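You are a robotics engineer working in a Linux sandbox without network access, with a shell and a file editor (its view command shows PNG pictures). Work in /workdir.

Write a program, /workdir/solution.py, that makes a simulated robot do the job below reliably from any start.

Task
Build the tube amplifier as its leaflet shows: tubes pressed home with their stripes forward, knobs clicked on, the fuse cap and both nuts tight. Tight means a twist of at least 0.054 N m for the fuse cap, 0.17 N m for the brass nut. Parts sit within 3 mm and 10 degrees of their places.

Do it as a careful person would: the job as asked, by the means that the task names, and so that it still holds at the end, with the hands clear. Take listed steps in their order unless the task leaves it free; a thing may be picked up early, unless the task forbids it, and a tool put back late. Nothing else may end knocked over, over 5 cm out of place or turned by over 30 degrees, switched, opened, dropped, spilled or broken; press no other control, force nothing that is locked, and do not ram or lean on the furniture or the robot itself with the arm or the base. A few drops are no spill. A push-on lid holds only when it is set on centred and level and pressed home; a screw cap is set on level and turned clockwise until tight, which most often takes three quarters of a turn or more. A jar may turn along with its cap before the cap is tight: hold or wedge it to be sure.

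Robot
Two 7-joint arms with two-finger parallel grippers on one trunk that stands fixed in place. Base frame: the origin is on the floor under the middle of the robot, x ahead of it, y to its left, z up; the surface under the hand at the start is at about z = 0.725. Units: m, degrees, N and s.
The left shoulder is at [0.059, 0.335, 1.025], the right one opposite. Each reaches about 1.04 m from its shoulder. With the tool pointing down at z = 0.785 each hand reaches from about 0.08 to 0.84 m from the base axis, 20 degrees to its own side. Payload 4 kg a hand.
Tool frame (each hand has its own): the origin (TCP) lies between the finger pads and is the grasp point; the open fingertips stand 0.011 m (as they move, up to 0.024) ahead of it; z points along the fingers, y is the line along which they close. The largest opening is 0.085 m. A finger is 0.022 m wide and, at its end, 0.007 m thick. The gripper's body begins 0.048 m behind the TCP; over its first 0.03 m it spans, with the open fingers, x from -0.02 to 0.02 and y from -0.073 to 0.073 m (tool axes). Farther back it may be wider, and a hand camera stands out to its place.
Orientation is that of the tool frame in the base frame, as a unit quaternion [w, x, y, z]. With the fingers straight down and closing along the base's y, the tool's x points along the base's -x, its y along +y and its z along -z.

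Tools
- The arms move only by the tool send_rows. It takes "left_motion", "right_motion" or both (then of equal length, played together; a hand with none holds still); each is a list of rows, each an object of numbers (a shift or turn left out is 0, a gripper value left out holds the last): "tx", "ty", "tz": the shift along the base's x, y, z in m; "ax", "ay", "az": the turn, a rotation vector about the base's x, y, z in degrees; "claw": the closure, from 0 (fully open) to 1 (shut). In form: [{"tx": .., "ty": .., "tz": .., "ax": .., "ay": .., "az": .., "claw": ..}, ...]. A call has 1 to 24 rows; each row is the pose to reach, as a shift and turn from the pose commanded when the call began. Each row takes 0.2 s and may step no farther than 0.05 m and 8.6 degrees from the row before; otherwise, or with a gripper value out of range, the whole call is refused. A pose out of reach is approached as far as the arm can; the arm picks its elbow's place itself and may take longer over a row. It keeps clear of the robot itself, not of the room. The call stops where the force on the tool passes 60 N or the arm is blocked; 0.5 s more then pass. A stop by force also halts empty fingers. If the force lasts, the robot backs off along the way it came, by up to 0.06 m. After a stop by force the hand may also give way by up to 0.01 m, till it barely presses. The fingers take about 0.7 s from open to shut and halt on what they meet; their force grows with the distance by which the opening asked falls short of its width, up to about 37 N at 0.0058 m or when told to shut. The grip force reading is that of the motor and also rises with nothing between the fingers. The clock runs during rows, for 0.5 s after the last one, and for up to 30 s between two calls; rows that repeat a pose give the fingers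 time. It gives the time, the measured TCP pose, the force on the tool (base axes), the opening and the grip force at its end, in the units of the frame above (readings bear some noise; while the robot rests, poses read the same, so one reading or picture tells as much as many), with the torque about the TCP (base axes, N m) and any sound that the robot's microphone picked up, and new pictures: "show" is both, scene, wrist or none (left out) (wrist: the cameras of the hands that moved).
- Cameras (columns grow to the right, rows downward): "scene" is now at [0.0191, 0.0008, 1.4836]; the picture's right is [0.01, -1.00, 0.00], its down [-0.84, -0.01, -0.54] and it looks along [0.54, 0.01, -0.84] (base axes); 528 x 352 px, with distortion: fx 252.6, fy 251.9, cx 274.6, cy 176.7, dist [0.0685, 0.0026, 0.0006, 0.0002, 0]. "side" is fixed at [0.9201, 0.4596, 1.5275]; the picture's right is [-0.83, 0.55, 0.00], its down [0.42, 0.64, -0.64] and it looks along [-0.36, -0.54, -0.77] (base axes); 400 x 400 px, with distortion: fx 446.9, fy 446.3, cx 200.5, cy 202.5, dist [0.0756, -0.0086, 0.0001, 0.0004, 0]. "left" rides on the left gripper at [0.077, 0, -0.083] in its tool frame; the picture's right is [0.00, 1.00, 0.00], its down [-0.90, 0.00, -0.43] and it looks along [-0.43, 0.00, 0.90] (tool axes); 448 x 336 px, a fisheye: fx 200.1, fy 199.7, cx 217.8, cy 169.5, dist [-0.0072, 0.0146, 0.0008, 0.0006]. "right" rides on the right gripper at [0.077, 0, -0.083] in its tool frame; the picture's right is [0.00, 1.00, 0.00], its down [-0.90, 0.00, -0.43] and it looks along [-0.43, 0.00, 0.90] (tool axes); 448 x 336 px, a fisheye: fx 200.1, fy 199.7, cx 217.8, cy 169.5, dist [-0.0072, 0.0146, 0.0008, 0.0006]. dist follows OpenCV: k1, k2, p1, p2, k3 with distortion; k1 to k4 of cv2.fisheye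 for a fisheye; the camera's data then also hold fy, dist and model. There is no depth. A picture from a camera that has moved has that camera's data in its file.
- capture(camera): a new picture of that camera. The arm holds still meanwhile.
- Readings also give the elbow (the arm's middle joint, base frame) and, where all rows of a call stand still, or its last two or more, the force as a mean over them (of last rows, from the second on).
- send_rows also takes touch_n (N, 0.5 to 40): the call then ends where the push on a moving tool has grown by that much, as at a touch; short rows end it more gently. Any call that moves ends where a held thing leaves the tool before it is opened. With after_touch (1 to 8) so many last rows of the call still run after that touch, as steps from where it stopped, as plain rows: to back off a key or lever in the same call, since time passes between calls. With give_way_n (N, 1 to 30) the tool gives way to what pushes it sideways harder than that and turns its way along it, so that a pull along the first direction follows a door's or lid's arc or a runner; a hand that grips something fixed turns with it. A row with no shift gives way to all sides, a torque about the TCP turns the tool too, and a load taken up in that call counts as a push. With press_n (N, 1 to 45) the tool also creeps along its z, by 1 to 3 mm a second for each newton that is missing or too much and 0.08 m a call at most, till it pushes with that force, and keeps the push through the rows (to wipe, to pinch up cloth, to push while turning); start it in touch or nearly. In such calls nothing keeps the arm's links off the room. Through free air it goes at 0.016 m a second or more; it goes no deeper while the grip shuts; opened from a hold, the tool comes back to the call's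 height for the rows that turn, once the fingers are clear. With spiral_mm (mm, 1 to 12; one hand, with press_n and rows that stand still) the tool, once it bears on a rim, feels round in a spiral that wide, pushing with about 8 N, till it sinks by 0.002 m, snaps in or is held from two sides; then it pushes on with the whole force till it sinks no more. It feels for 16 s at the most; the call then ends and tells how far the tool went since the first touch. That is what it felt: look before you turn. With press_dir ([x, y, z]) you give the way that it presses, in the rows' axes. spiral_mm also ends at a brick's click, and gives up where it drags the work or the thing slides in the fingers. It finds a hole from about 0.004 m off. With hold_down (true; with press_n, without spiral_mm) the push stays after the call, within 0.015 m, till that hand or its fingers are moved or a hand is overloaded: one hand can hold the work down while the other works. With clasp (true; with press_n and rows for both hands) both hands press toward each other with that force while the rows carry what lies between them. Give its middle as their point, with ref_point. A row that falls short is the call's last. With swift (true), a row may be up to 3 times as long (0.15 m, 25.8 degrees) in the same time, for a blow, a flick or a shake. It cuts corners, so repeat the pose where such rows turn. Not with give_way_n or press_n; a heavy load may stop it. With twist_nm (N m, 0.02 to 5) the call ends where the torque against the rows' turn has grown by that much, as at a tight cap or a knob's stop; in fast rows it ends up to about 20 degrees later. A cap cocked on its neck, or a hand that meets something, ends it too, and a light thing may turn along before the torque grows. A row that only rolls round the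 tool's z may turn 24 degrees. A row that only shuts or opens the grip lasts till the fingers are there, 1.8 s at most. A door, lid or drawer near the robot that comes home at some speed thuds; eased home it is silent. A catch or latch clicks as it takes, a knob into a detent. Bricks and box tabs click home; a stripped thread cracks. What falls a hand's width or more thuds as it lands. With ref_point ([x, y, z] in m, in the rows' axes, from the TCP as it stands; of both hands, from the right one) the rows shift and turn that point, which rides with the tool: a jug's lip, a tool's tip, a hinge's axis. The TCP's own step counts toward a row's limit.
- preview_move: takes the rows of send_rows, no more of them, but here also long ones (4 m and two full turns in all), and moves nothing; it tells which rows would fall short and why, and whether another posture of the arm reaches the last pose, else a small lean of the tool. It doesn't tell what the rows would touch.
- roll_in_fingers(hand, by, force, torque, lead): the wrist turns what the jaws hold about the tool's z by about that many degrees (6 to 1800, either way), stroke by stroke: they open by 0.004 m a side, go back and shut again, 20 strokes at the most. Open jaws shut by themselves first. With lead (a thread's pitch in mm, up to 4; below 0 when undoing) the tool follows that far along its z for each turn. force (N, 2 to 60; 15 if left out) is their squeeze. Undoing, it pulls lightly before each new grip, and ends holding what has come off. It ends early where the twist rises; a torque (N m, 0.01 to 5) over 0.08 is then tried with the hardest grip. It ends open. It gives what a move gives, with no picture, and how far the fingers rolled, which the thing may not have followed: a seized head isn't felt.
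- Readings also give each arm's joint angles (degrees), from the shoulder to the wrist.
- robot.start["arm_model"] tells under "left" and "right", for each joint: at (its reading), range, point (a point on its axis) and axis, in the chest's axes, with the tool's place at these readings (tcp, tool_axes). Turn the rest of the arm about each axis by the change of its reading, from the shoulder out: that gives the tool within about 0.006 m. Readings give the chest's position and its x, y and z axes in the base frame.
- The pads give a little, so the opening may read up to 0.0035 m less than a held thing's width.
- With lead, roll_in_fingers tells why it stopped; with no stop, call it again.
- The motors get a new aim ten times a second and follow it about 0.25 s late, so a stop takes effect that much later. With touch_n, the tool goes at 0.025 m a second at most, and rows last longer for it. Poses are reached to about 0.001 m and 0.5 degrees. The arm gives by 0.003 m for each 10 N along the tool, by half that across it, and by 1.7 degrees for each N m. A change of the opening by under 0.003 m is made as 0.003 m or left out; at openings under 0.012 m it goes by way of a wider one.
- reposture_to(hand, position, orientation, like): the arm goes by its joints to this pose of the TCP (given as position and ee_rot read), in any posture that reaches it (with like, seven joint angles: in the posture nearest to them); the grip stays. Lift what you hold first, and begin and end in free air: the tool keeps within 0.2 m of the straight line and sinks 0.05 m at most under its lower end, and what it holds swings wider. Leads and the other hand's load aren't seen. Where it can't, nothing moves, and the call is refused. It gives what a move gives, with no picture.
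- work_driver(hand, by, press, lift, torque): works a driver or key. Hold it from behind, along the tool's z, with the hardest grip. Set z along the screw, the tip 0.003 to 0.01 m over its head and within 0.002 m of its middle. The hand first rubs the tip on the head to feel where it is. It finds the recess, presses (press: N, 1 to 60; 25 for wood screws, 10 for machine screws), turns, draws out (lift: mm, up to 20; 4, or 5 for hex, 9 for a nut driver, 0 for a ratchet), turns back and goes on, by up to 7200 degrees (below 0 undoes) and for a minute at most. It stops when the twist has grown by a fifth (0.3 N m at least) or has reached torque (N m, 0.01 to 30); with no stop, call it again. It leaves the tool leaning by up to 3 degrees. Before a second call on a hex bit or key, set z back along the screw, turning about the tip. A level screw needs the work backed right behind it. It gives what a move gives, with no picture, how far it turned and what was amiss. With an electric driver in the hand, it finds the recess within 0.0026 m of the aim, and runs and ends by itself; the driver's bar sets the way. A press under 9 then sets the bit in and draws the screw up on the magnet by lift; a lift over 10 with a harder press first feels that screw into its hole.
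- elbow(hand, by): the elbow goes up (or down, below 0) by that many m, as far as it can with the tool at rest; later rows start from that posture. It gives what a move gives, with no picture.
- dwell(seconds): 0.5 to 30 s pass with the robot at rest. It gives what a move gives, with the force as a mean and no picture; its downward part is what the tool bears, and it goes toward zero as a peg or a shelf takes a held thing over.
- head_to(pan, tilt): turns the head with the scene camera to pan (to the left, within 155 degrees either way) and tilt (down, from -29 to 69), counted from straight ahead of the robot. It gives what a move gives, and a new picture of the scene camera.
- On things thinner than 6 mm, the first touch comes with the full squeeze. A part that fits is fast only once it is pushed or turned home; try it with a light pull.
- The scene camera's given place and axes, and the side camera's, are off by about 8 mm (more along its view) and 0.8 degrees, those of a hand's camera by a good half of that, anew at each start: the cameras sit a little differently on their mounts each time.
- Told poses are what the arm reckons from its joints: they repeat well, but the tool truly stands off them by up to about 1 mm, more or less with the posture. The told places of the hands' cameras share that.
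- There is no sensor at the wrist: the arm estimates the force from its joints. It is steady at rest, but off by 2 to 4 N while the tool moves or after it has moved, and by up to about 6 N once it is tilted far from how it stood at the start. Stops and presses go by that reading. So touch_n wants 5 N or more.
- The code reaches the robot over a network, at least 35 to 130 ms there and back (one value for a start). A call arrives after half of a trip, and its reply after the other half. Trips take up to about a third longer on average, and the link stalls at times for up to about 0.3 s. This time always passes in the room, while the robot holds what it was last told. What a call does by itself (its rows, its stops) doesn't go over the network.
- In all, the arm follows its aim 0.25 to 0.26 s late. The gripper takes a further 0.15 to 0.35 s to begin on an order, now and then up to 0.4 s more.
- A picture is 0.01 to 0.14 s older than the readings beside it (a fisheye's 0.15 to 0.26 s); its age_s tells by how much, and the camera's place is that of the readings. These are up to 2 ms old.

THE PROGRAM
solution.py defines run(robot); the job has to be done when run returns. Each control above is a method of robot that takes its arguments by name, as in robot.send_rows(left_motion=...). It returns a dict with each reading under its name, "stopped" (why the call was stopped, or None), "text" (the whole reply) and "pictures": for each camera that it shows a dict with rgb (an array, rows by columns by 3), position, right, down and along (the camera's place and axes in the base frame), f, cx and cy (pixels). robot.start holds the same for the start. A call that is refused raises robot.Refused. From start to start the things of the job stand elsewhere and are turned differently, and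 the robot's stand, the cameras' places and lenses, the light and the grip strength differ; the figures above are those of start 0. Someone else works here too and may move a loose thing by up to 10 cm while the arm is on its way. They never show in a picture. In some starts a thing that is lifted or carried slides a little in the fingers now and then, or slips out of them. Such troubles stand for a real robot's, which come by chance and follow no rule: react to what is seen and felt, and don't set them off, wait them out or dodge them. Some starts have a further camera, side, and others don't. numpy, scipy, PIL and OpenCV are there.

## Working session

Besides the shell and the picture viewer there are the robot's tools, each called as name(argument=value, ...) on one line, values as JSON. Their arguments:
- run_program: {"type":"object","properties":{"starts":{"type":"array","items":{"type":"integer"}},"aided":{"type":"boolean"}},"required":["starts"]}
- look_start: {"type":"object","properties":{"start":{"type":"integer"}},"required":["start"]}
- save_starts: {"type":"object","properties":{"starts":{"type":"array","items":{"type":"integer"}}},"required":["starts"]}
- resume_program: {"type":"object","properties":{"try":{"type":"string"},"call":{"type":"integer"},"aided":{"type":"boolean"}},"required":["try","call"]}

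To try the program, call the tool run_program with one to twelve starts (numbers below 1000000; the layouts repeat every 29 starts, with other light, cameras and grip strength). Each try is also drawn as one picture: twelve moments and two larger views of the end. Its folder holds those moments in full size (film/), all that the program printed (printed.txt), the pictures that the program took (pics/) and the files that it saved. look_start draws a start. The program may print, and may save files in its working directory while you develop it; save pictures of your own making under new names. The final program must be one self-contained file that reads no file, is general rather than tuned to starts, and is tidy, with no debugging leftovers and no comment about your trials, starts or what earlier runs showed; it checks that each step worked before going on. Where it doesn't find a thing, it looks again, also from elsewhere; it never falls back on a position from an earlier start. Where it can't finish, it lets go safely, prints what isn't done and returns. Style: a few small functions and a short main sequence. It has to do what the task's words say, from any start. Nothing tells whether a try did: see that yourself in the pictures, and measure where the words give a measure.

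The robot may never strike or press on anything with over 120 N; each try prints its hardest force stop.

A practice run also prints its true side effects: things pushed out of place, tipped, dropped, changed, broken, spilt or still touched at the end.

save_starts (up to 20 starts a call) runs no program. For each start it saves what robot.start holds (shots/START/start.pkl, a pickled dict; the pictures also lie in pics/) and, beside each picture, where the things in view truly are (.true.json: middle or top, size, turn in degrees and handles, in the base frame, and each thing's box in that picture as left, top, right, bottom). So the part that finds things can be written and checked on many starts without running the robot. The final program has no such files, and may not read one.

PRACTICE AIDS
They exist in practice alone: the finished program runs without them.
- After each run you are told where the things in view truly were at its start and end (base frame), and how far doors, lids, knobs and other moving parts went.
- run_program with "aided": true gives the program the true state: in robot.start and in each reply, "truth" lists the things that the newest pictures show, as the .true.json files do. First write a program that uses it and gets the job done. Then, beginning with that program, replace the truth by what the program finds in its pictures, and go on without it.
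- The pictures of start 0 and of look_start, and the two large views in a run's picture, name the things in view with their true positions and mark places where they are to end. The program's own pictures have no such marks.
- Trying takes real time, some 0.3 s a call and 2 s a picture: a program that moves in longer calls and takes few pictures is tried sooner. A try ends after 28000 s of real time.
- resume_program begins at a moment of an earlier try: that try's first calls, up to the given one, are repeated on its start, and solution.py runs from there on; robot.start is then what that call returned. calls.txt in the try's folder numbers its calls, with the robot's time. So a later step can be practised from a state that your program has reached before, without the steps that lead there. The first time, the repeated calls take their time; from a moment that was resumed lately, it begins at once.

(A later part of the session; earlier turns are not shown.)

```bash
cd /workdir; cat src/f_parts.py
```

```text
# Colours as log red/green, log blue/green and log green against the top plate's colour: mean, then spread.
TONES = {
    'mat': [(-0.47, -0.10, -0.8, 0.06, 0.05, 0.4), (-0.17, -0.17, -0.7, 0.12, 0.05, 0.35)],
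    'wood': [(0.11, -0.18, -0.25, 0.03, 0.045, 0.25), (0.17, -0.28, -0.5, 0.035, 0.05, 0.3), (0.2, -0.38, -1.1, 0.04, 0.08, 0.3)],
    'plain': [(0.0, 0.0, 0.0, 0.035, 0.04, 0.22)],
    'cloth': [(0.56, -0.42, -0.9, 0.05, 0.06, 0.2), (0.62, -0.54, -1.4, 0.06, 0.09, 0.35), (0.35, -0.33, -0.7, 0.1, 0.07, 0.25)],
    'black': [(-0.04, 0.11, -1.1, 0.04, 0.04, 0.35), (0.02, 0.02, -1.5, 0.05, 0.05, 0.35), (0.05, -0.14, -2.1, 0.15, 0.11, 0.4)],
    'steel': [(-0.035, 0.11, -0.2, 0.035, 0.05, 0.4), (0.0, 0.04, -0.7, 0.035, 0.05, 0.35)],
    'brass': [(0.22, -0.98, -0.55, 0.05, 0.13, 0.35), (0.25, -1.3, -1.5, 0.17, 0.22, 0.45), (0.06, -0.65, 0.05, 0.08, 0.17, 0.16)],
    'orange': [(0.52, -0.51, -0.55, 0.05, 0.07, 0.22), (0.58, -0.66, -1.1, 0.06, 0.12, 0.3)],
    'red': [(0.77, 0.01, -1.2, 0.09, 0.05, 0.2), (0.55, 0.04, -0.9, 0.11, 0.05, 0.2), (0.86, -0.15, -1.8, 0.13, 0.12, 0.35)],
    'brown': [(0.4, -0.16, -1.35, 0.06, 0.07, 0.22), (0.24, 0.0, -0.9, 0.07, 0.05, 0.26), (0.48, -0.3, -1.85, 0.07, 0.09, 0.3)],
}
# For each material, the tones that speak for it and those that speak against it.
MATERIALS = {
    'black': ('black', 'mat wood plain cloth red brown'), 'steel': ('steel', 'mat wood plain cloth black'),
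    'brass': ('brass', 'mat wood cloth'), 'orange': ('orange', 'wood brass brown red black'),
    'red': ('red', 'wood cloth brown black'), 'brown': ('brown', 'wood cloth red black mat'),
    'mat': ('mat', 'wood plain cloth black'), 'floor': ('mat wood plain', 'cloth black brass red brown'),
}


def evidence(view, white, hidden):
    """For each material a map from -1 (something else) to 1, one above the other; 0 where the picture is hidden."""
    smooth = cv2.GaussianBlur(view.rgb, (0, 0), 0.7) + 4
    red, green, blue = np.log(smooth / (white + 4).astype(np.float32)).transpose(2, 0, 1)
    features, grain = (red - green, blue - green, green), (1.5 / smooth[..., 1]) ** 2
    density = dict.fromkeys(TONES, 0)
    for name, tones in TONES.items():
        for tone in tones:
            variances = [spread ** 2 + grain for spread in tone[3:]]
            distance = sum((f - mean) ** 2 / v for f, mean, v in zip(features, tone, variances))
            density[name] += (1 + distance / 12) ** -7.5 / np.sqrt(np.prod(variances, 0))
    odds = [[sum(density[name] for name in names.split()) for names in sides] for sides in MATERIALS.values()]
    return np.vstack([cv2.GaussianBlur((pro - con - 3) / (pro + con + 3) * ~hidden, (0, 0), 1.0) for pro, con in odds])


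def hidden_by(view, balls):
    """Which pixels lie outside the lens's circle or behind the balls (x, y, z, radius)."""
    outside = np.hypot(*(np.indices(view.rgb.shape[:2]) - view.centre[::-1, None, None])) > 212
    hidden, (at, axes) = np.uint8(outside & view.fisheye), view.pose()
    for ball, pixel in zip(balls, view.project(balls[:, :3])):
        distance = np.linalg.norm(ball[:3] - at)
        if (ball[:3] - at) @ axes[:, 2] > max(0.3 * distance, ball[3]):
            cv2.circle(hidden, np.round(pixel).astype(int), int(view.focal[0] * np.arcsin(ball[3] / distance) + 2), 1, -1)
    return hidden > 0


def edge_map(view, hidden):
    """The edges of a picture, as vectors of length up to 1 whose angle is twice that of the edge's normal."""
    logs = np.log(cv2.GaussianBlur(view.rgb, (0, 0), 0.7) + 14)
    slope = cv2.Scharr(logs, -1, 1, 0) / 32 + 1j * cv2.Scharr(logs, -1, 0, 1) / 32
    doubled = (slope ** 2).mean(2) + 2 * ((slope - slope.mean(2, keepdims=True)) ** 2).mean(2)
    strength = np.sqrt(np.abs(doubled)).astype(np.float32)
    doubled *= ~hidden / (strength + 1e-6) / (cv2.dilate(strength, np.ones((5, 5))) + 0.03)
    return doubled.astype(np.complex64)


def studied(view, white, balls):
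    """The view, with its maps of materials, of edges and of what the balls leave clear."""
    hidden = hidden_by(view, balls)
    view.evidence, view.edges, view.clear = evidence(view, white, hidden), edge_map(view, hidden), np.float32(~hidden)
    return view


def turned_surface(profile, step):
    """Rows (point, normal times area) of a profile of pairs (radius, height) that is turned about z."""
    rows = []
    for (r0, z0), (r1, z1) in zip(profile, profile[1:]):
        count = max(round(np.hypot(r1 - r0, z1 - z0) / step), 1)
        for share in (np.arange(count) + 0.5) / count:
            radius, z = r0 + share * (r1 - r0), z0 + share * (z1 - z0)
            around = max(round(2 * np.pi * radius / step), 4)
            area = 2 * np.pi * radius / around / count
            rows += [np.r_[radius * out + z * UP, (out * (z1 - z0) - UP * (r1 - r0)) * area]
                     for out in map(heading, (np.arange(around) + share) * 360 / around)]
    return np.array(rows)


def turned_lines(profile, creases=True):
    """Rows (point, direction times length, the normals on both sides, whether it shows off the outline too)."""
    rows, spans = [], list(zip(profile, profile[1:]))
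    for angle in range(0, 360, 15):
        out, normals = heading(angle), []
        for (r0, z0), (r1, z1) in spans:
            normals.append(out * (z1 - z0) - UP * (r1 - r0))
            sides = [heading(angle + half) * (z1 - z0) - UP * (r1 - r0) for half in (-7.5, 7.5)]
            count, run = int(np.ceil(abs(z1 - z0) / 5)), out * (r1 - r0) + UP * (z1 - z0)
            rows += [np.r_[out * r0 + UP * z0 + run * (i + 0.5) / count, run / count, *sides, 0] for i in range(count)]
        rows += [np.r_[out * r + UP * z, cross(UP, out) * r * np.radians(15), before, after, creases]
                 for (r, z), before, after in zip(profile[1:], normals, normals[1:])]
    return np.array(rows)


def drum(radius, low, high):
    return [(0, low), (radius, low), (radius, high), (0, high)]


def body(material, radius, low, high, step, weight=1.0):
    """Patches (surface, material, weight) that ask for a material in a cylinder, and for none of it just outside."""
    smaller = radius * (radius + high - low) / (radius + 4) / (radius + high - low + 12)
    return [(turned_surface(drum(radius, low, high), step), material, 1.7 * weight),
            (turned_surface(drum(radius + 4, low - 4, high + 4), 1.3 * step), material, -1.45 * smaller * weight)]


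def circle(radius, z):
    """The line of a circle on an end face."""
    return turned_lines([(radius + 1, z), (radius, z), (radius - 1, z)][::1 if z > 0 else -1])


def box_model(size, step):
    """The surface and the lines of a box."""
    surface, lines = [], []
    for axis in range(3):
        u, v, w = np.roll(np.diag(size), -axis, 0)
        along, across = ((np.arange(n) + 0.5) / n - 0.5 for n in np.ceil(np.linalg.norm([u, v], axis=1) / step))
        surface += [np.r_[a * u + b * v + side * w / 2, side * cross(u, v) / len(along) / len(across)]
                    for a in along for b in across for side in (-1, 1)]
        lines += [np.r_[a * u + i * v / 2 + j * w / 2, u / len(along), i * v, j * w, 1]
                  for a in along for i in (-1, 1) for j in (-1, 1)]
    return np.array(surface), np.array(lines)


class Kind:
    """A kind of part, given in mm. Its frame lies in its middle, with z up as it is built in.
    signs (material, radius, height on its axis) are the blobs by which it is first noticed."""

    def __init__(self, name, size, signs, patches, lines, hull=None):
        self.name, self.size, self.signs, self.round = name, np.array(size) / 1000, signs, size[0] == size[1]
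        self.width, self.height = self.size[1:]
        self.surface = np.vstack([surface for surface, _, _ in patches]).astype(np.float32)
        self.material = np.concatenate([[list(MATERIALS).index(m)] * len(s) for s, m, _ in patches])
        self.weight = np.concatenate([[w] * len(s) for s, _, w in patches]).astype(np.float32)
        self.lines = np.vstack(lines).astype(np.float32)
        rings = hull or [(size[0] / 2, -size[2] / 2), (size[0] / 2, size[2] / 2)]
        self.hull = (np.array([r * heading(a) + z * UP for r, z in rings for a in range(0, 360, 24)]) / 1000 if self.round
                     else np.array([[x, y, z] for x in np.linspace(-1, 1, 11) for y in (-1, 1) for z in (-1, 1)]) * self.size / 2)


def cover_kind():
    surface, lines = box_model([74, 42, 40], 7)
    mouth = surface[:, 5] < 0
    patches = [(surface[~mouth], 'red', 1.5), (surface[mouth], 'red', -1), (box_model([84, 52, 50], 9)[0], 'red', -0.5)]
    return Kind('cover', (74, 42, 40), [('red', 22, 0)], patches, [lines])


def tube_kind(name, width, height, base, glass):
    foot, top = -height / 2, height / 2
    glass = [(r, foot + z) for r, z in glass]
    patches = (body(base, 15.5, foot + 12.4, foot + 31.4, 6) + body('black', 7.5, foot + 37, top - 15, 5)
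               + [(turned_surface(drum(7, foot + 2, foot + 12), 6), 'black', 0.4)])
    lines = [turned_lines(drum(15.5, foot + 12.4, foot + 31.4)), turned_lines(glass, False),
             turned_lines([(7, foot + 41), (7, top - 18)]), turned_lines([(0, foot), (3.5, foot + 1), (3.5, foot + 4)], False)]
    return Kind(name, (width, width, height), [(base, 14, foot + 22)], patches, lines,
                [(4, foot), (15.5, foot + 12.4), (15.5, foot + 31.4)] + glass[1:-1])


def plate_kind():
    surface, lines = box_model([258, 56, 5], 7)
    holes = [(side * x, radius) for side in (-1, 1) for x, radius in ((22, 17.5), (64, 21.3), (117, 3.4))]
    through = np.any([np.hypot(surface[:, 0] - x, surface[:, 1]) < radius for x, radius in holes], 0)
    patches = [(surface[~through], 'steel', 1.5), (surface[through], 'steel', -0.5), (box_model([268, 66, 5], 12)[0], 'steel', -0.4)]
    return Kind('guard plate', (258, 56, 5), [('steel', 22, 0)], patches,
                [lines] + [circle(radius, z) + np.eye(13)[0] * x for x, radius in holes for z in (-2.5, 2.5)])


COVER = cover_kind()
FUSE = Kind('fuse', (6, 6, 32), [('steel', 4, 13)], body('steel', 3, 10, 16, 2) + body('steel', 3, -16, -10, 2),
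            [turned_lines(drum(3, 10, 16)), turned_lines([(2.9, -10), (2.9, 10)]), turned_lines(drum(3, -16, -10))])
CAP = Kind('fuse cap', (20, 20, 20), [('orange', 6, 10), ('black', 10, 0)], body('black', 9.8, -10, 10, 4)
           + [(turned_surface([(6.5, 10), (0, 10)], 3), material, weight) for material, weight in (('black', -1.7), ('orange', 1.3))],
           [turned_lines(drum(9.8, -10, 10)), circle(6.2, 10)])
SMALL_TUBE = tube_kind('small tube', 32, 77, 'brown', [(14.3, 33), (14.3, 66), (11.5, 73), (5, 77), (0, 77.5)])
LARGE_TUBE = tube_kind('large tube', 38, 98, 'black', [(14, 33), (18.3, 50), (19, 64), (13.3, 83), (12, 92), (6, 98), (0, 98.5)])
SPACER = Kind('spacer', (15, 15, 34), [('steel', 7, 0)], body('steel', 7.5, -17, 17, 3.5),
              [turned_lines(drum(7.5, -17, 17)), circle(3, 17), circle(3, -17)])
PLATE = plate_kind()
NUT = Kind('nut', (22, 22, 12), [('brass', 10, 0)], body('brass', 11, -6, 6, 4),
           [turned_lines(drum(11, -6, 6)), circle(2.8, 6), circle(2.8, -6)])
KNOB = Kind('knob', (24, 24, 17), [('black', 11, 0)], body('black', 11.8, -8.5, 8.5, 4), [turned_lines(drum(11.8, -8.5, 8.5))])
TUBES, SYMMETRIC = (SMALL_TUBE, LARGE_TUBE), (FUSE, SPACER, PLATE, NUT)


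class Part:
    """A part and its pose. merit tells how well pictures bore it out: about 1 at best, and under 0.4 for a mistake."""

    def __init__(self, kind, at, axes, merit=0.0):
        self.kind, self.at, self.axes, self.merit = kind, at, axes, merit

    @property
    def tilt(self):
        return angle_between(self.axes[:, 2], UP)

    def moved(self, pose):
        return Part(self.kind, pose[0] + pose[1] @ self.at, pose[1] @ self.axes, self.merit)

    def solid(self):
        return Solid(self.at, self.axes, self.kind.size / 2, self.kind.round, loose=True)


def colour_match(kind, places, frames, views):
    """For each pose, how much area (mm², mean of the views) has the part's colours, and what share of its area that is."""
    places, frames, normals = places.astype(np.float32), frames.astype(np.float32), kind.surface[:, 3:]
    points = places[:, None] + kind.surface[:, :3] / 1000 @ frames.transpose(0, 2, 1)
    area = whole = 0
    for view in views:
        towards = unit(view.pose()[0] - places).astype(np.float32)
        facing = np.einsum('nij,ni->nj', frames, towards) @ normals.T
        weights = np.maximum(facing, 0) * kind.weight
        if kind is SPACER:
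            skyward = 2 * facing * (frames[:, 2] @ normals.T) / (normals ** 2).sum(1) - towards[:, 2:]
            weights *= np.clip(0.5 + skyward, 0, 1)
        uv, rows = view.project(points), len(view.rgb)
        row = np.clip(uv[..., 1], 0, rows - 1) + (rows * kind.material).astype(np.float32)
        area = area + (weights * cv2.remap(view.evidence, uv[..., 0], row, cv2.INTER_LINEAR)).sum(1)
        whole = whole + np.abs(weights).sum(1)
    return area / len(views), area / (whole + 1e-9)


def edge_match(kind, places, frames, views):
    """For each pose, what length (mm, mean of the views) of the part's lines shows as edges, and what share that is."""
    lines, length, whole = kind.lines, 0, 0
    for view in views:
        eye = np.einsum('nij,ni->nj', frames, view.pose()[0] - places).astype(np.float32) * 1000
        first, second = (eye @ n.T > (n * lines[:, :3]).sum(1) for n in (lines[:, 6:9], lines[:, 9:12]))
        pose, line = np.nonzero((first != second) | (first & (lines[:, 12] > 0)))
        ends = np.stack([lines[line, :3], lines[line, :3] + lines[line, 3:6] / 10], 1) / 1000
        uv = view.project((places[pose, None] + ends @ frames[pose].transpose(0, 2, 1)).astype(np.float32))
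        run = (uv[:, 1] - uv[:, 0]) @ [1, 1j] * (10 / view.focal[0] * np.linalg.norm(eye, axis=1))[pose]
        seen = ndimage.map_coordinates(view.edges, uv[:, 0, ::-1].T, order=1)
        length = length + np.bincount(pose, -(seen * np.conj(run) ** 2).real / (np.abs(run) + 1e-6), len(places))
        whole = whole + np.bincount(pose, np.abs(run), len(places))
    return length / len(views), length / whole


def afloat(kind, places, frames, floors):
    """For each pose, the gap between the part and what it would rest on; below 0 where it is sunk in."""
    points = places[:, None] + kind.hull @ frames.transpose(0, 2, 1)
    return np.min([floor.distance(points).min(1) for floor in floors], 0)


def evolve(score, places, frames, shift, twist, rounds, keep):
    """Improve the poses by random shifts and turns (spreads along the base's axes) that shrink from round to round."""
    random, scores = np.random.default_rng(0), score(places, frames)
    for step in 0.62 ** np.arange(rounds):
        best = np.argsort(-scores)[:keep]
        size = (len(best), 240 // keep, 3)
        steps = step * random.uniform(0.2, 1.3, size[:2] + (1,))
        places = places[best, None] + random.normal(size=size) * shift * steps * (np.arange(size[1]) > 0)[:, None]
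        turns = random.normal(size=size) * np.radians(twist) * steps * (np.arange(size[1]) > 0)[:, None]
        frames = Rotation.from_rotvec(turns.reshape(-1, 3)).as_matrix().reshape(size + (3,)) @ frames[best, None]
        scores = score(places.reshape(-1, 3), frames.reshape(-1, 3, 3)).reshape(size[:2])
        pick = np.arange(len(best)), scores.argmax(1)
        places, frames, scores = places[pick], frames[pick], scores[pick]
    return places, frames


def rated(kind, at, axes, views):
    poses = kind, at[None], axes[None], views
    return Part(kind, at, axes, colour_match(*poses)[1][0] + 1.3 * edge_match(*poses)[1][0])


def scorer(kind, views, floors, lines):
    """A function that scores poses by their colours, by their lines with this weight, and by how they rest."""
    area = kind.size.max() * kind.width * 1e6

    def score(places, frames):
        askew = np.abs(frames[:, 2, 2]) * np.sqrt(1 - np.minimum(frames[:, 2, 2] ** 2, 1))
        doubt = 0.25 * np.tanh(np.abs(afloat(kind, places, frames, floors)) / 0.005) ** 1.5 + 0.06 * np.minimum(askew / 0.2, 1)
        doubt += 0.01 * (1 - frames[:, 2, 2])
        total = colour_match(kind, places, frames, views)[0] / area - doubt
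        return total + lines * edge_match(kind, places, frames, views)[0] / np.sqrt(area) if lines else total

    return score


def fit_part(kind, views, near, reach, floors, height=0):
    """The best pose of such a part, lying anyhow on the floors with the point at this height on its axis near a place."""
    random, count = np.random.default_rng(1), 1200
    tilts = random.choice([0, 0, 0, 90, 90, 90, 90, 180, 20, 35, 55, 75, 105, 150], count)
    angles = np.c_[random.uniform(0, 360, count), tilts, random.choice([0, 90], count)]
    frames = Rotation.from_euler('ZYZ', angles, degrees=True).as_matrix()
    places = near + random.normal(size=(count, 3)) * [reach / 2, reach / 2, 0] - frames[:, :, 2] * height / 1000
    places[:, 2] = near[2] + kind.height
    for _ in range(4):
        places[:, 2] -= afloat(kind, places, frames, floors)
    places, frames = evolve(scorer(kind, views, floors, 0), places, frames, reach / 3, 14, 3, 16)
    places, frames = evolve(scorer(kind, views, floors, 0.6), places, frames, 0.002, 7, 3, 16)
    places, frames = evolve(scorer(kind, views, floors, 1.2), places, frames, 0.001, 4, 5, 3)
    best = scorer(kind, views, floors, 1.2)(places, frames).argmax()
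    return rated(kind, places[best], frames[best], views)


def material_map(view, material):
    return np.split(view.evidence, len(MATERIALS))[list(MATERIALS).index(material)]


def mosaic(views, grid, material):
    """The evidence for a material at a grid of points, mostly from the nearest views."""
    total = weight = 0
    for view in views:
        nearness = np.linalg.norm(grid - view.pose()[0], axis=-1) ** -3
        total = total + nearness * view.sample(grid, material_map(view, material))
        weight = weight + nearness * view.sample(grid, view.clear)
    return (total / (weight + 0.1)).astype(np.float32)


def blobs(views, sign, near, reach, heights):
    """Places (strength, point) near a point where there is a blob of a material, strongest first."""
    material, radius, _ = sign
    found = []
    for height in heights:
        grid = plane_grid(np.r_[near[:2], height], np.eye(3), reach[0], reach[1], 0.003)
        image = mosaic(views, grid, material)
        strength = cv2.GaussianBlur(image, (0, 0), radius / 5) - cv2.GaussianBlur(image, (0, 0), radius / 1.5)
        tops = (strength == cv2.dilate(strength, np.ones((7, 7)))) & (strength > 0.2)
        found += zip(strength[tops], grid[tops])
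    return sorted(found, key=lambda blob: -blob[0])


def best_views(views, point, count):
    """A few near views that show the point from different sides."""
    def cost(view):
        way = view.pose()[0] - point
        around = point + np.array([[heading(a) * 0.012 for a in range(0, 360, 60)]])
        alike = sum(max(0, 1 - angle_between(way, other.pose()[0] - point) / 35) for other in chosen)
        return np.linalg.norm(way) + 0.15 * alike + 1 - view.sample(around, view.clear).mean()

    chosen = []
    for _ in range(min(count, len(views))):
        view = min((view for view in views if view not in chosen), key=cost)
        chosen += [view] if cost(view) < 0.8 or not chosen else []
    return chosen


def pointer_shows(knob, end, views):
    """Above 0 where this end (1 or -1) of a knob shows a white pointer, below 0 where it shows none."""
    spokes = np.array([[heading(a) * r for r in np.arange(0.004, 0.0095, 0.001)] for a in range(0, 360, 6)])
    face = knob.at + (spokes + UP * end * KNOB.height / 2) @ knob.axes.T
    total = 0
    for view in views:
        facing = unit(view.pose()[0] - knob.at) @ knob.axes[:, 2] * end
        light = np.median(np.log(view.sample(face)[..., 2] + 10), 1)
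        streak = light - np.maximum(np.roll(light, 6), np.roll(light, -6))
        total += max(facing - 0.3, 0) * view.sample(face, view.clear).mean() * np.clip(streak.max() - 0.25, -0.2, 0.4)
    return total
```

```bash
cd /workdir; cat src/g_cell.py src/h_hold.py
```

```text
class Cell:
    """The robot, and what is known of the work in front of it."""

    def __init__(self, robot, seats):
        self.robot, self.reply, self.snaps, self.random = robot, robot.start, 0, np.random.default_rng(0)
        self.arms = Arm(self, 'left'), Arm(self, 'right')
        self.mat = self.chassis = self.unsure = None
        self.seats, self.fitted, self.parts, self.views, self.failed_grips = list(seats), [], [], [], []

    @property
    def wall(self):
        return self.mat[0][1] - 0.58 if self.mat else -0.5

    def ground(self):
        return [solid.moved(self.mat) for solid in GROUND]

    def amplifier(self):
        return [solid.moved(self.chassis) for solid in chassis_solids() + self.fitted]

    def floors(self):
        """What a loose part may rest on."""
        return self.ground() + [solid.moved(self.mat) for solid in PLATE_RESTS] + self.amplifier()[:1]

    def obstacles(self, but=None):
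        fixtures = [solid.moved(self.mat) for solid in ROOM + PLATE_RESTS + [RACK, FUSE_STAND]]
        return fixtures + self.amplifier() + [part.solid() for part in self.parts if part is not but]

    def in_the_way(self):
        if not self.chassis:
            return GROUND[:1]
        return self.ground() + self.obstacles() + [solid.moved(self.mat) for solid in CLUTTER]

    def in_sight(self, view, point):
        """Whether a point lies in the picture with nothing known in front of it."""
        way = point + np.arange(0.008, 0.11, 0.005)[:, None] * unit(view.pose()[0] - point)
        balls = np.vstack([placed(carried_balls(arm), arm.at, arm.axes) for arm in self.arms if arm.hold] or [np.zeros((0, 4))])
        return (view.shows(point) and all(solid.distance(way).min() > 0.002 for solid in self.amplifier()[1:])
                and np.all(np.linalg.norm(way[:, None] - balls[:, :3], axis=2) > balls[:, 3]))

    def wanted(self, kind):
        return sum(seat.kind is kind for seat in self.seats)


def picture(arm):
    hands = np.vstack([placed(hand_balls(each.opening), each.at, each.axes) for each in arm.cell.arms])
    return studied(arm.capture(), arm.white, hands)


def go_look(arm, target, distance, **wishes):
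    """Bring the camera to where it shows the target, if there is such a place."""
    pose = viewpoint(arm, target, distance, **wishes)
    if pose:
        travel(arm, *pose)
    return bool(pose)


def nearer_arm(cell, point):
    return cell.arms[int(point[1] < 0)]


def outward(arm, point):
    return angle_about(UP, X, (point - arm.shoulder) * [1, 1, 0])


def find_mat(views, near, reach, yaws, cell):
    def pattern(x, y):
        outside = np.maximum(np.abs(x) - 0.14, np.abs(y) - 0.27)
        return -np.tanh(outside / cell) * (np.abs(outside) < 6 * cell)

    grid = plane_grid(np.r_[near[:2], MAT_Z], np.eye(3), reach + 0.31, reach + 0.31, cell)
    _, at, yaw = match_pattern(mosaic(views, grid, 'mat'), grid, pattern, 0.31, yaws)
    return at * [1, 1, 0], turn(UP, yaw)


def overview(cell):
    """Find the chassis and the mat roughly, with the head's camera."""
    for arm in cell.arms:
        park(arm)
    cell.reply = cell.robot.head_to(pan=0, tilt=50)
    view, middle = View(cell.reply['pictures']['scene'], np.zeros(6)), np.array([0.58, 0, 0])
    chassis = search_chassis(view, middle, 0.24, range(0, 360, 4), 0.004)
    studied(view, deck_colour([view], chassis), np.zeros((0, 4)))
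    cell.chassis, cell.mat = chassis, cell.mat or find_mat([view], middle, 0.22, range(-20, 21, 2), 0.005)


def view_chassis(cell, arms):
    """Views of the chassis from several sides."""
    views = []
    for arm in arms:
        for turned, slant, aside in ((-115, 28, 0.04), (-60, 12, -0.05), (180, 22, 0), (60, 12, 0.05), (115, 28, -0.04)):
            azimuth = outward(arm, cell.chassis[0]) + turned * arm.side
            if go_look(arm, cell.chassis[0] + aside * heading(azimuth + 90), 0.21, azimuth=azimuth, slant=slant):
                views.append((arm.capture(), arm, placed(hand_balls(arm.opening), arm.at, arm.axes)))
    return views


def place_chassis(cell, views, mounts=()):
    """Fit the chassis to near views; tell whether they bear it out."""
    yaw = angle_about(UP, X, cell.chassis[1][:, 0])
    poses = [search_chassis(view, cell.chassis[0], 0.035, yaw + np.arange(-8, 9, 2), 0.002) for view in views]
    for reach in (0.005, 0.0025, 0.0025):
        marks, counts = zip(*[chassis_marks(view, pose, reach, cell.in_sight) for view, pose in zip(views, poses)])
        cell.chassis, agreeing = fit_chassis(views, marks, cell.chassis, [0.05, 0.05, 0.1, 0.03, 0.03, 0.01], mounts)
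        poses = [cell.chassis] * len(views)
    return agreeing > 0.45 * sum(counts)


def touch_deck(arm):
    """The height of the chassis's origin, felt with closed fingertips."""
    spot = arm.cell.chassis[1] @ [0.03, 0.045, 0]
    at = arm.cell.chassis[0] + spot + UP * tip_ahead(0)
    axes = min((down(azimuth) for azimuth in range(0, 360, 30)), key=lambda axes: arm.strain(at, axes))
    arm.set_opening(0)
    travel(arm, at + UP * 0.015, axes)
    if not arm.line(at - UP * 0.008, step=0.002, touch_n=6):
        raise Trouble('the chassis is not where it seemed to be')
    height = arm.at[2] - tip_ahead(0) - spot[2]
    arm.line(at + UP * 0.04)
    return height


def calibrate(cell):
    """Find the chassis exactly, and with it how the hands' cameras sit and see colours."""
    overview(cell)
    shots, mounts = view_chassis(cell, cell.arms), [arm.mount for arm in cell.arms]
    views = [view for view, _, _ in shots]
    if not place_chassis(cell, views, mounts):
        raise Trouble('the chassis was not found')
    marks = [chassis_marks(view, cell.chassis, 0.0025, cell.in_sight)[0] for view in views]
    felt = np.r_[cell.chassis[0][:2], touch_deck(cell.arms[1])], cell.chassis[1]
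    cell.chassis, _ = fit_chassis(views, marks, felt, [0.02, 0.02, 0.02, 0.01, 0.01, 0.0003], mounts)
    for arm in cell.arms:
        arm.white = deck_colour([view for view, taker, _ in shots if taker is arm], cell.chassis)
    cell.views = [studied(view, arm.white, balls) for view, arm, balls in shots]


def track_chassis(cell, view):
    """Follow small shifts of the chassis; tell whether it is still about where it was."""
    pose = cell.chassis
    for reach in (0.005, 0.0025):
        marks, count = chassis_marks(view, pose, reach, cell.in_sight)
        pose, agreeing = fit_chassis([view], [marks], pose, [0.001, 0.001, 0.015, 0.002, 0.002, 0.0002])
    if agreeing >= max(0.45 * count, 8):
        cell.chassis = pose
    return agreeing >= 0.3 * count


def spot_parts(cell, views, kinds, near, reach, most):
    """Note the parts of these kinds that the views show within reach (x, y) of a point, trying so many blobs of each."""
    found = [part for part in cell.parts if part.kind not in kinds or np.any(np.abs(part.at - near)[:2] > reach)]
    deck = cell.amplifier()[0]
    taken = cell.amplifier()[1:] + [solid.moved(cell.mat) for solid in ROOM]
    heights = [0.738, 0.758] + [DECK_Z + 0.01] * bool(cell.fitted and deck.distance(near) < max(reach))
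    for kind in kinds:
        for sign in kind.signs:
            tried = []
            for _, point in blobs(views, sign, near, reach, heights):
                sure = [part.solid() for part in found if part.merit > 0.7 and (part.kind is kind or part.kind.size.max() > 0.07)]
                on_deck = deck.distance(np.r_[point[:2], deck.at[2]]) < 0.004
                if (len(tried) < most and on_deck == (point[2] > DECK_Z) and all(apart(point, other) > 0.014 for other in tried)
                        and all(solid.distance(point) > 0.004 for solid in taken + sure)):
                    tried.append(point)
                    found.append(fit_part(kind, best_views(views, point, 3), point, 0.01, cell.floors(), sign[2]))
    cell.parts = []
    for part in sorted(found, key=lambda part: -part.merit - 0.35 * (part.kind.size.max() > 0.07)):
        if part.merit > 0.4 and all(solid.distance(part.at) > 0.003 for solid in taken + [p.solid() for p in cell.parts]):
            cell.parts.append(part)


def survey(cell, wander=0.0):
    """Look over the table; with wander, from other places than before."""
    views = []
    for arm in cell.arms[::-1]:
        arm.set_opening(MAX_OPENING)
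        for x, y, turned in ((-0.24, 0.12, 100), (-0.1, 0.29, 110), (0.1, 0.3, 150), (0.15, 0.16, 200), (0, 0.22, 260)):
            target = cell.mat[0] + [x, y * arm.side, MAT_Z] + wander * cell.random.uniform(-0.06, 0.06, 3) * [1, 1, 0]
            azimuth = outward(arm, target) + turned * arm.side + wander * cell.random.uniform(-90, 90)
            views += [picture(arm)] if go_look(arm, target, 0.26, azimuth=azimuth, slant=15) else []
    return views


def take_stock(cell):
    """Find the mat exactly, and the parts on and round it."""
    cell.views += survey(cell)
    cell.mat = find_mat(cell.views, cell.mat[0], 0.035, angle_about(UP, X, cell.mat[1][:, 0]) + np.arange(-3, 3.1, 0.5), 0.0015)
    cell.parts = [Part(FUSE, FUSE_STAND.at + UP * 0.01, np.eye(3), 0.8).moved(cell.mat),
                  Part(PLATE, np.array([0.095, 0, 0.7495]), turn(UP, 90), 0.8).moved(cell.mat)]
    spot_parts(cell, cell.views, [COVER, SMALL_TUBE, LARGE_TUBE, NUT, KNOB, CAP, SPACER], cell.mat[0], (0.33, 0.45), 6)


def alike(cell, kind):
    """The kinds still to be fitted that could be taken for this one."""
    return [other for other in (KNOB, CAP) if cell.wanted(other)] if kind in (KNOB, CAP) else [kind]


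def refit(cell, guess, views):
    """The part that near views show best at the place of a guess."""
    sign = guess.kind.signs[0][2] * (guess.kind in TUBES)
    near = guess.at + guess.axes[:, 2] * sign / 1000
    part = max((fit_part(kind, views, near, 0.012, cell.floors(), sign) for kind in alike(cell, guess.kind)), key=lambda p: p.merit)
    if part.kind is KNOB and pointer_shows(part, -1, views) > pointer_shows(part, 1, views):
        part.axes = part.axes @ turn(X, 180)
    if part.kind in SYMMETRIC and part.tilt > 90:
        part.axes = part.axes @ turn(X, 180)
    if part.kind in TUBES:
        part.axes = frame(part.axes[:, 2], -Y)
    return part


def examine(cell, guess):
    """Look closely at a guess from three sides, two of them those that tell which way up it lies."""
    arm, distance = nearer_arm(cell, guess.at), min(0.15 + 0.5 * guess.kind.size.max(), 0.22)
    arm.set_opening(MAX_OPENING)
    views = [picture(arm)] if go_look(arm, guess.at, distance, slant=8) else []
    telling = guess.axes[:, 2 if guess.kind.round else 1 + (45 < guess.tilt < 135)]
    azimuth = angle_about(UP, X, telling) + 90 * (guess.kind in TUBES) if abs(telling[2]) < 0.8 else outward(arm, guess.at) + 100
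    for turned in sorted((0, 180), key=lambda turned: -heading(azimuth + turned) @ arm.axes[:, 0]):
        views += [picture(arm)] if go_look(arm, guess.at, distance, azimuth=azimuth + turned, slant=36, unlike=views) else []
    cell.parts.remove(guess)
    part = refit(cell, guess, views) if views else None
    if part and part.merit > 0.5:
        cell.parts.append(part)
    elif views:
        spot_parts(cell, views, alike(cell, guess.kind), guess.at, (0.13, 0.13), 4)
    return part, views


def locate(cell, kind):
    """A loose part of this kind, closely seen, and the views of it."""
    def promise(part):
        on_deck = cell.amplifier()[0].distance(part.at) < part.kind.height / 2 + 0.003 and part.at[2] > DECK_Z
        return part.merit + on_deck - 0.3 * sum(apart(part.at, place) < 0.015 for place in cell.failed_grips)

    for search in range(3):
        for _ in range(4):
            guesses = [part for part in cell.parts if part.kind is kind and promise(part) > 0]
            if guesses:
                part, views = examine(cell, max(guesses, key=promise))
                if part in cell.parts and part.kind is kind:
                    return part, views
        if search < 2:
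            spot_parts(cell, survey(cell, 1.0), alike(cell, kind), cell.mat[0], (0.4, 0.52), 12)
    raise Trouble(f'no {kind.name} was found')


class Seat:
    """Where a part is to sit, in the chassis's frame: its foot, and the height at which that first meets its place."""

    def __init__(self, kind, name, place, height, rim):
        self.kind, self.name, self.foot, self.drop = kind, name, np.r_[place[:2], height], rim - height
        self.spins = [0] if kind in TUBES else range(0, 360, 15 if kind.round else 180)

    def part(self, spin=0):
        return Part(self.kind, self.foot + UP * self.kind.height / 2, turn(UP, spin))

    def solids(self):
        if self.kind is LARGE_TUBE:
            return [post(self.foot, radius, height) for radius, height in ((0.019, 0.071), (0.016, 0.081), (0.0133, 0.097))]
        part = self.part()
        return [Solid(part.at, part.axes, part.kind.size / 2 - 0.0012 * (self.kind is SMALL_TUBE), part.kind.round)]


class Hold(Part):
    """A part's pose in the tool's frame. width is what lies between the fingers, style tells where they are on it."""

    def __init__(self, kind, at, axes, width, style):
        super().__init__(kind, at, axes)
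        self.width, self.style = width, style

    @property
    def lean(self):
        """The tool's tilt when the part is upright."""
        return angle_about(Y, self.axes[:, 2], -UP)

    def posed(self, at, axes):
        return Hold(self.kind, at, axes, self.width, self.style)

    def spun(self, degrees):
        return self.posed(self.at, self.axes @ turn(UP, degrees))

    def tool_for(self, part):
        axes = part.axes @ self.axes.T
        return part.at - axes @ self.at, axes


ANY_LEAN, TOP_LEAN = range(-180, 180, 10), range(-30, 31, 10)
SIDE_LEAN = [side * lean for side in (-1, 1) for lean in range(60, 131, 10)]
# Ways to grip, in mm: style, width, height over the foot, how far the fingertips reach past that point, leans.
GRIPS = {
    COVER: [('top', 42, 26, (8, 0), ANY_LEAN), ('long', 74, 20, (8, 0, -8), ANY_LEAN)],
    FUSE: [('top', 6, 28, (3.5,), TOP_LEAN), ('side', 6, 29, (1.5,), SIDE_LEAN + [-50, -40, 40, 50])],
    CAP: [('top', 20, 11, (5, 2, -1), ANY_LEAN)],
    SMALL_TUBE: [('top', 28.8, 55, (8,), TOP_LEAN), ('base', 31, 21, (9, 4), SIDE_LEAN), ('glass', 28.8, 50, (8, 4), SIDE_LEAN)],
    LARGE_TUBE: [('top', 38, 60, (9,), TOP_LEAN), ('base', 31, 21, (9, 4), SIDE_LEAN), ('glass', 38, 58, (9, 4), SIDE_LEAN)],
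    SPACER: [('top', 15.5, 24, (6, 3, 0), ANY_LEAN)],
    PLATE: [('top', 56, 2.5, (5, 1.5), range(-35, 36, 5))],
    NUT: [('top', 22.5, 6, (4, 1.5, -1), ANY_LEAN)],
    KNOB: [('top', 24, 9, (5, 2, -1), ANY_LEAN)],
}
STAGING, PASSING = 2.0, 1.2


@cache
def holds(kind):
    """Pairs (cost, hold) for all the ways to grip a kind of part, but for their spin about its axis."""
    found = []
    for style, width, height, depths, leans in GRIPS[kind]:
        for depth, lean in product(depths, leans):
            axes = down(0, lean).T @ turn(UP, 90 * (style == 'long'))
            at = UP * (tip_ahead(width / 1000) - depth / 1000) + axes[:, 2] * (kind.height / 2 - height / 1000)
            found.append((0.08 * (depths[0] - depth), Hold(kind, at, axes, width / 1000, style)))
    return found


def spins(hold):
    return [hold.spun(spin) for spin in range(0, 360, 15 if hold.kind.round else 180)]


def cheapest(choices, extra):
    """Of rows (cost, ...), the one whose cost with extra(...) added is least. extra is asked only where it matters."""
    best = (np.inf, None)
    for cost, *rest in sorted(choices, key=lambda choice: choice[0]):
        if cost >= best[0]:
            break
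        best = min(best, (cost + extra(*rest), rest), key=lambda choice: choice[0])
    return best


def stretch(arm, pose, way):
    """The cost to the arm of a pose and of the way out of it."""
    tilt = angle_between(pose[1][:, 2], -UP)
    return np.inf if tilt > 62 else (tilt / 45) ** 2 + (arm.strain(*pose) + arm.strain(pose[0] + way, pose[1])) / 2


def crowding(pose, opening, way, solids):
    """The cost of what comes near the hand at a pose and on the way out of it."""
    gaps = clearances(hand_balls(opening), [(pose[0] + share * way, pose[1]) for share in (0, 0.15, 0.4, 0.7, 1)], solids).min(0)
    if any(gap < 0 and not solid.loose for gap, solid in zip(gaps, solids)):
        return np.inf
    return np.sum(np.clip(1 - gaps / 0.004, 0, 2.5) ** 2)


def clutter(pose, opening, views):
    """The cost of the fingers standing where no view shows bare floor."""
    points = placed(hand_balls(opening), *pose)[None, :, :3]
    fingers = hand_balls(opening)[:, 2] > -0.035
    bare = np.max([view.sample(points, material_map(view, 'floor'))[0] - 1 + view.sample(points, view.clear)[0] for view in views], 0)
    return 6 * np.mean(np.clip(-bare, 0, 1)[fingers] * (points[0, fingers, 2] < 0.79))


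def seat_plan(arm, hold, seat):
    """The cost of setting a part that is so held on its seat, and the best spin for it there."""
    cell, way = arm.cell, UP * (seat.drop + 0.015)
    if abs(hold.lean) > (52 if seat.kind is FUSE else 36) or hold.style not in ('top', 'side'):
        return np.inf, None
    poses = {spin: hold.tool_for(seat.part(spin).moved(cell.chassis)) for spin in seat.spins}
    solids = cell.obstacles()
    cost, best = cheapest([(stretch(arm, pose, way) + abs(hold.lean) / 40, spin) for spin, pose in poses.items()],
                          lambda spin: crowding(poses[spin], hold.width + 0.006, way, solids))
    return cost, best and best[0]


def free_spots(cell, but=None):
    """The two best places on the bare table before the mat."""
    grid = plane_grid(cell.mat[0] + [-0.25, 0, TABLE_Z], np.eye(3), 0.08, 0.28, 0.02)
    room = np.min([solid.distance(grid + UP * 0.015) for solid in cell.obstacles(but)], 0)
    bare = ndimage.minimum_filter(mosaic(cell.views, grid, 'floor'), 3)
    score = np.minimum(room, 0.11) + 0.05 * np.minimum(bare, 0) - 0.25 * np.hypot(grid[..., 0] - 0.42, 0.5 * grid[..., 1])
    first = grid.reshape(-1, 3)[score.argmax()]
    return first, grid.reshape(-1, 3)[(score * 1 - (np.linalg.norm(grid - first, axis=2) < 0.1)).argmax()]


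def table_plan(arm, hold, spots):
    """The cost of laying a part that is so held on the table, upright if it can stand, and the tool's pose for that."""
    solids, choices = arm.cell.obstacles(), []
    for quarter in (0,) if hold.kind is PLATE else (-1, 1) if hold.kind in TUBES + (FUSE,) else (-1, 0, 1):
        for spot, azimuth in product(spots, range(0, 360, 20)):
            axes = down(azimuth, wrap(hold.lean - 90 * quarter))
            hull = (hold.at + hold.kind.hull @ hold.axes.T) @ axes.T
            at = np.r_[(spot - axes @ hold.at)[:2], spot[2] - hull[:, 2].min()]
            choices.append((stretch(arm, (at, axes), UP * 0.03) + 2.5 * STAGING * abs(quarter), (at, axes), at + hull))

    def hindrance(pose, hull):
        blocked = min(solid.distance(hull).min() for solid in solids) < 0.01
        return np.inf if blocked else crowding(pose, hold.width + 0.012, -0.04 * pose[1][:, 2], solids + arm.cell.ground())

    cost, best = cheapest(choices, hindrance)
    return cost, best and best[0]


class Prospects:
    """What it costs, from each way of holding a part, to get it to its seat."""

    def __init__(self, cell, seat):
        self.seat, self.spots = seat, free_spots(cell)
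        upright = [hold for _, hold in holds(seat.kind) if abs(hold.lean) < 36]
        self.least = {arm: cheapest([(abs(hold.lean) / 40, each) for hold in upright
                                     for each in (spins(hold) if seat.kind in TUBES else [hold])],
                                    lambda hold: seat_plan(arm, hold, seat)[0])[0] for arm in cell.arms}

    def direct(self, arm, hold):
        return seat_plan(arm, hold, self.seat)[0]

    def staged(self, arm, hold):
        return STAGING + table_plan(arm, hold, self.spots)[0] + min(self.least.values())

    def passed(self, arm, hold):
        """By passing a tube from hand to hand."""
        if hold.style == 'base':
            return PASSING + self.least[arm.other] + 2 * (hold.lean < 0) * (hold.lean > -100)
        return 2 * PASSING + self.least[arm]


def way_out(hold, axes):
    """The shift that takes the open fingers off a part."""
    behind = tip_ahead(hold.width) - (hold.at + hold.kind.hull @ hold.axes.T)[:, 2].min()
    return -axes[:, 2] * np.clip(behind + 0.015, 0.04, 0.07)


def pick_plan(cell, part, views, seat):
    """The best arm, hold and opening to take a part with, and whether it has to go by way of the table."""
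    prospects, kind = Prospects(cell, seat), part.kind
    on_edge = abs(cell.ground()[1].distance(np.r_[part.at[:2], MAT_Z - 0.009]) + 0.001) < 0.016 and part.at[2] < MAT_Z + kind.height / 2 - 0.002
    steady = kind in TUBES + (COVER, FUSE, PLATE) or (part.tilt < 12 and not (on_edge and part.at[2] > TABLE_Z + kind.height / 2 + 0.002))
    solids, choices = cell.ground() + cell.obstacles(but=part), []
    ends = [part] + [Part(kind, part.at, part.axes @ turn(X, 180))] * (kind in SYMMETRIC)

    @cache
    def onward(arm, hold, spun):
        direct = prospects.direct(arm, spun) if steady else np.inf
        if kind in TUBES:
            direct = min(direct, prospects.passed(arm, hold))
        return min((direct, False), (staged(arm, hold) if direct > STAGING else np.inf, True))

    staged = cache(prospects.staged)
    for arm, end, (cost, hold) in product(cell.arms, ends, holds(kind)):
        for spun in spins(hold):
            pose = spun.tool_for(end)
            if pose[1][2, 2] < -0.45 and (effort := stretch(arm, pose, UP * 0.03)) < np.inf:
                doubt = 0.4 * cell.random.random() * sum(apart(part.at, place) < 0.03 for place in cell.failed_grips)
                choices += [(cost + effort + doubt + narrow, arm, hold, spun, end, min(hold.width + play, MAX_OPENING))
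                            for play, narrow in ((0.02, 0), (0.009, 0.6))]

    def hindrance(arm, hold, spun, end, opening):
        pose = spun.tool_for(end)
        cost = crowding(pose, opening, way_out(hold, pose[1]), solids)
        return cost if cost == np.inf else cost + clutter(pose, opening, views) + onward(arm, hold, spun if kind in TUBES else hold)[0]

    _, best = cheapest(choices, hindrance)
    if not best:
        cell.failed_grips.append(part.at)
        raise Trouble(f'no way to grip the {kind.name}')
    arm, hold, spun, end, opening = best
    return arm, spun, spun.tool_for(end), opening, onward(arm, hold, spun if kind in TUBES else hold)[1]
```

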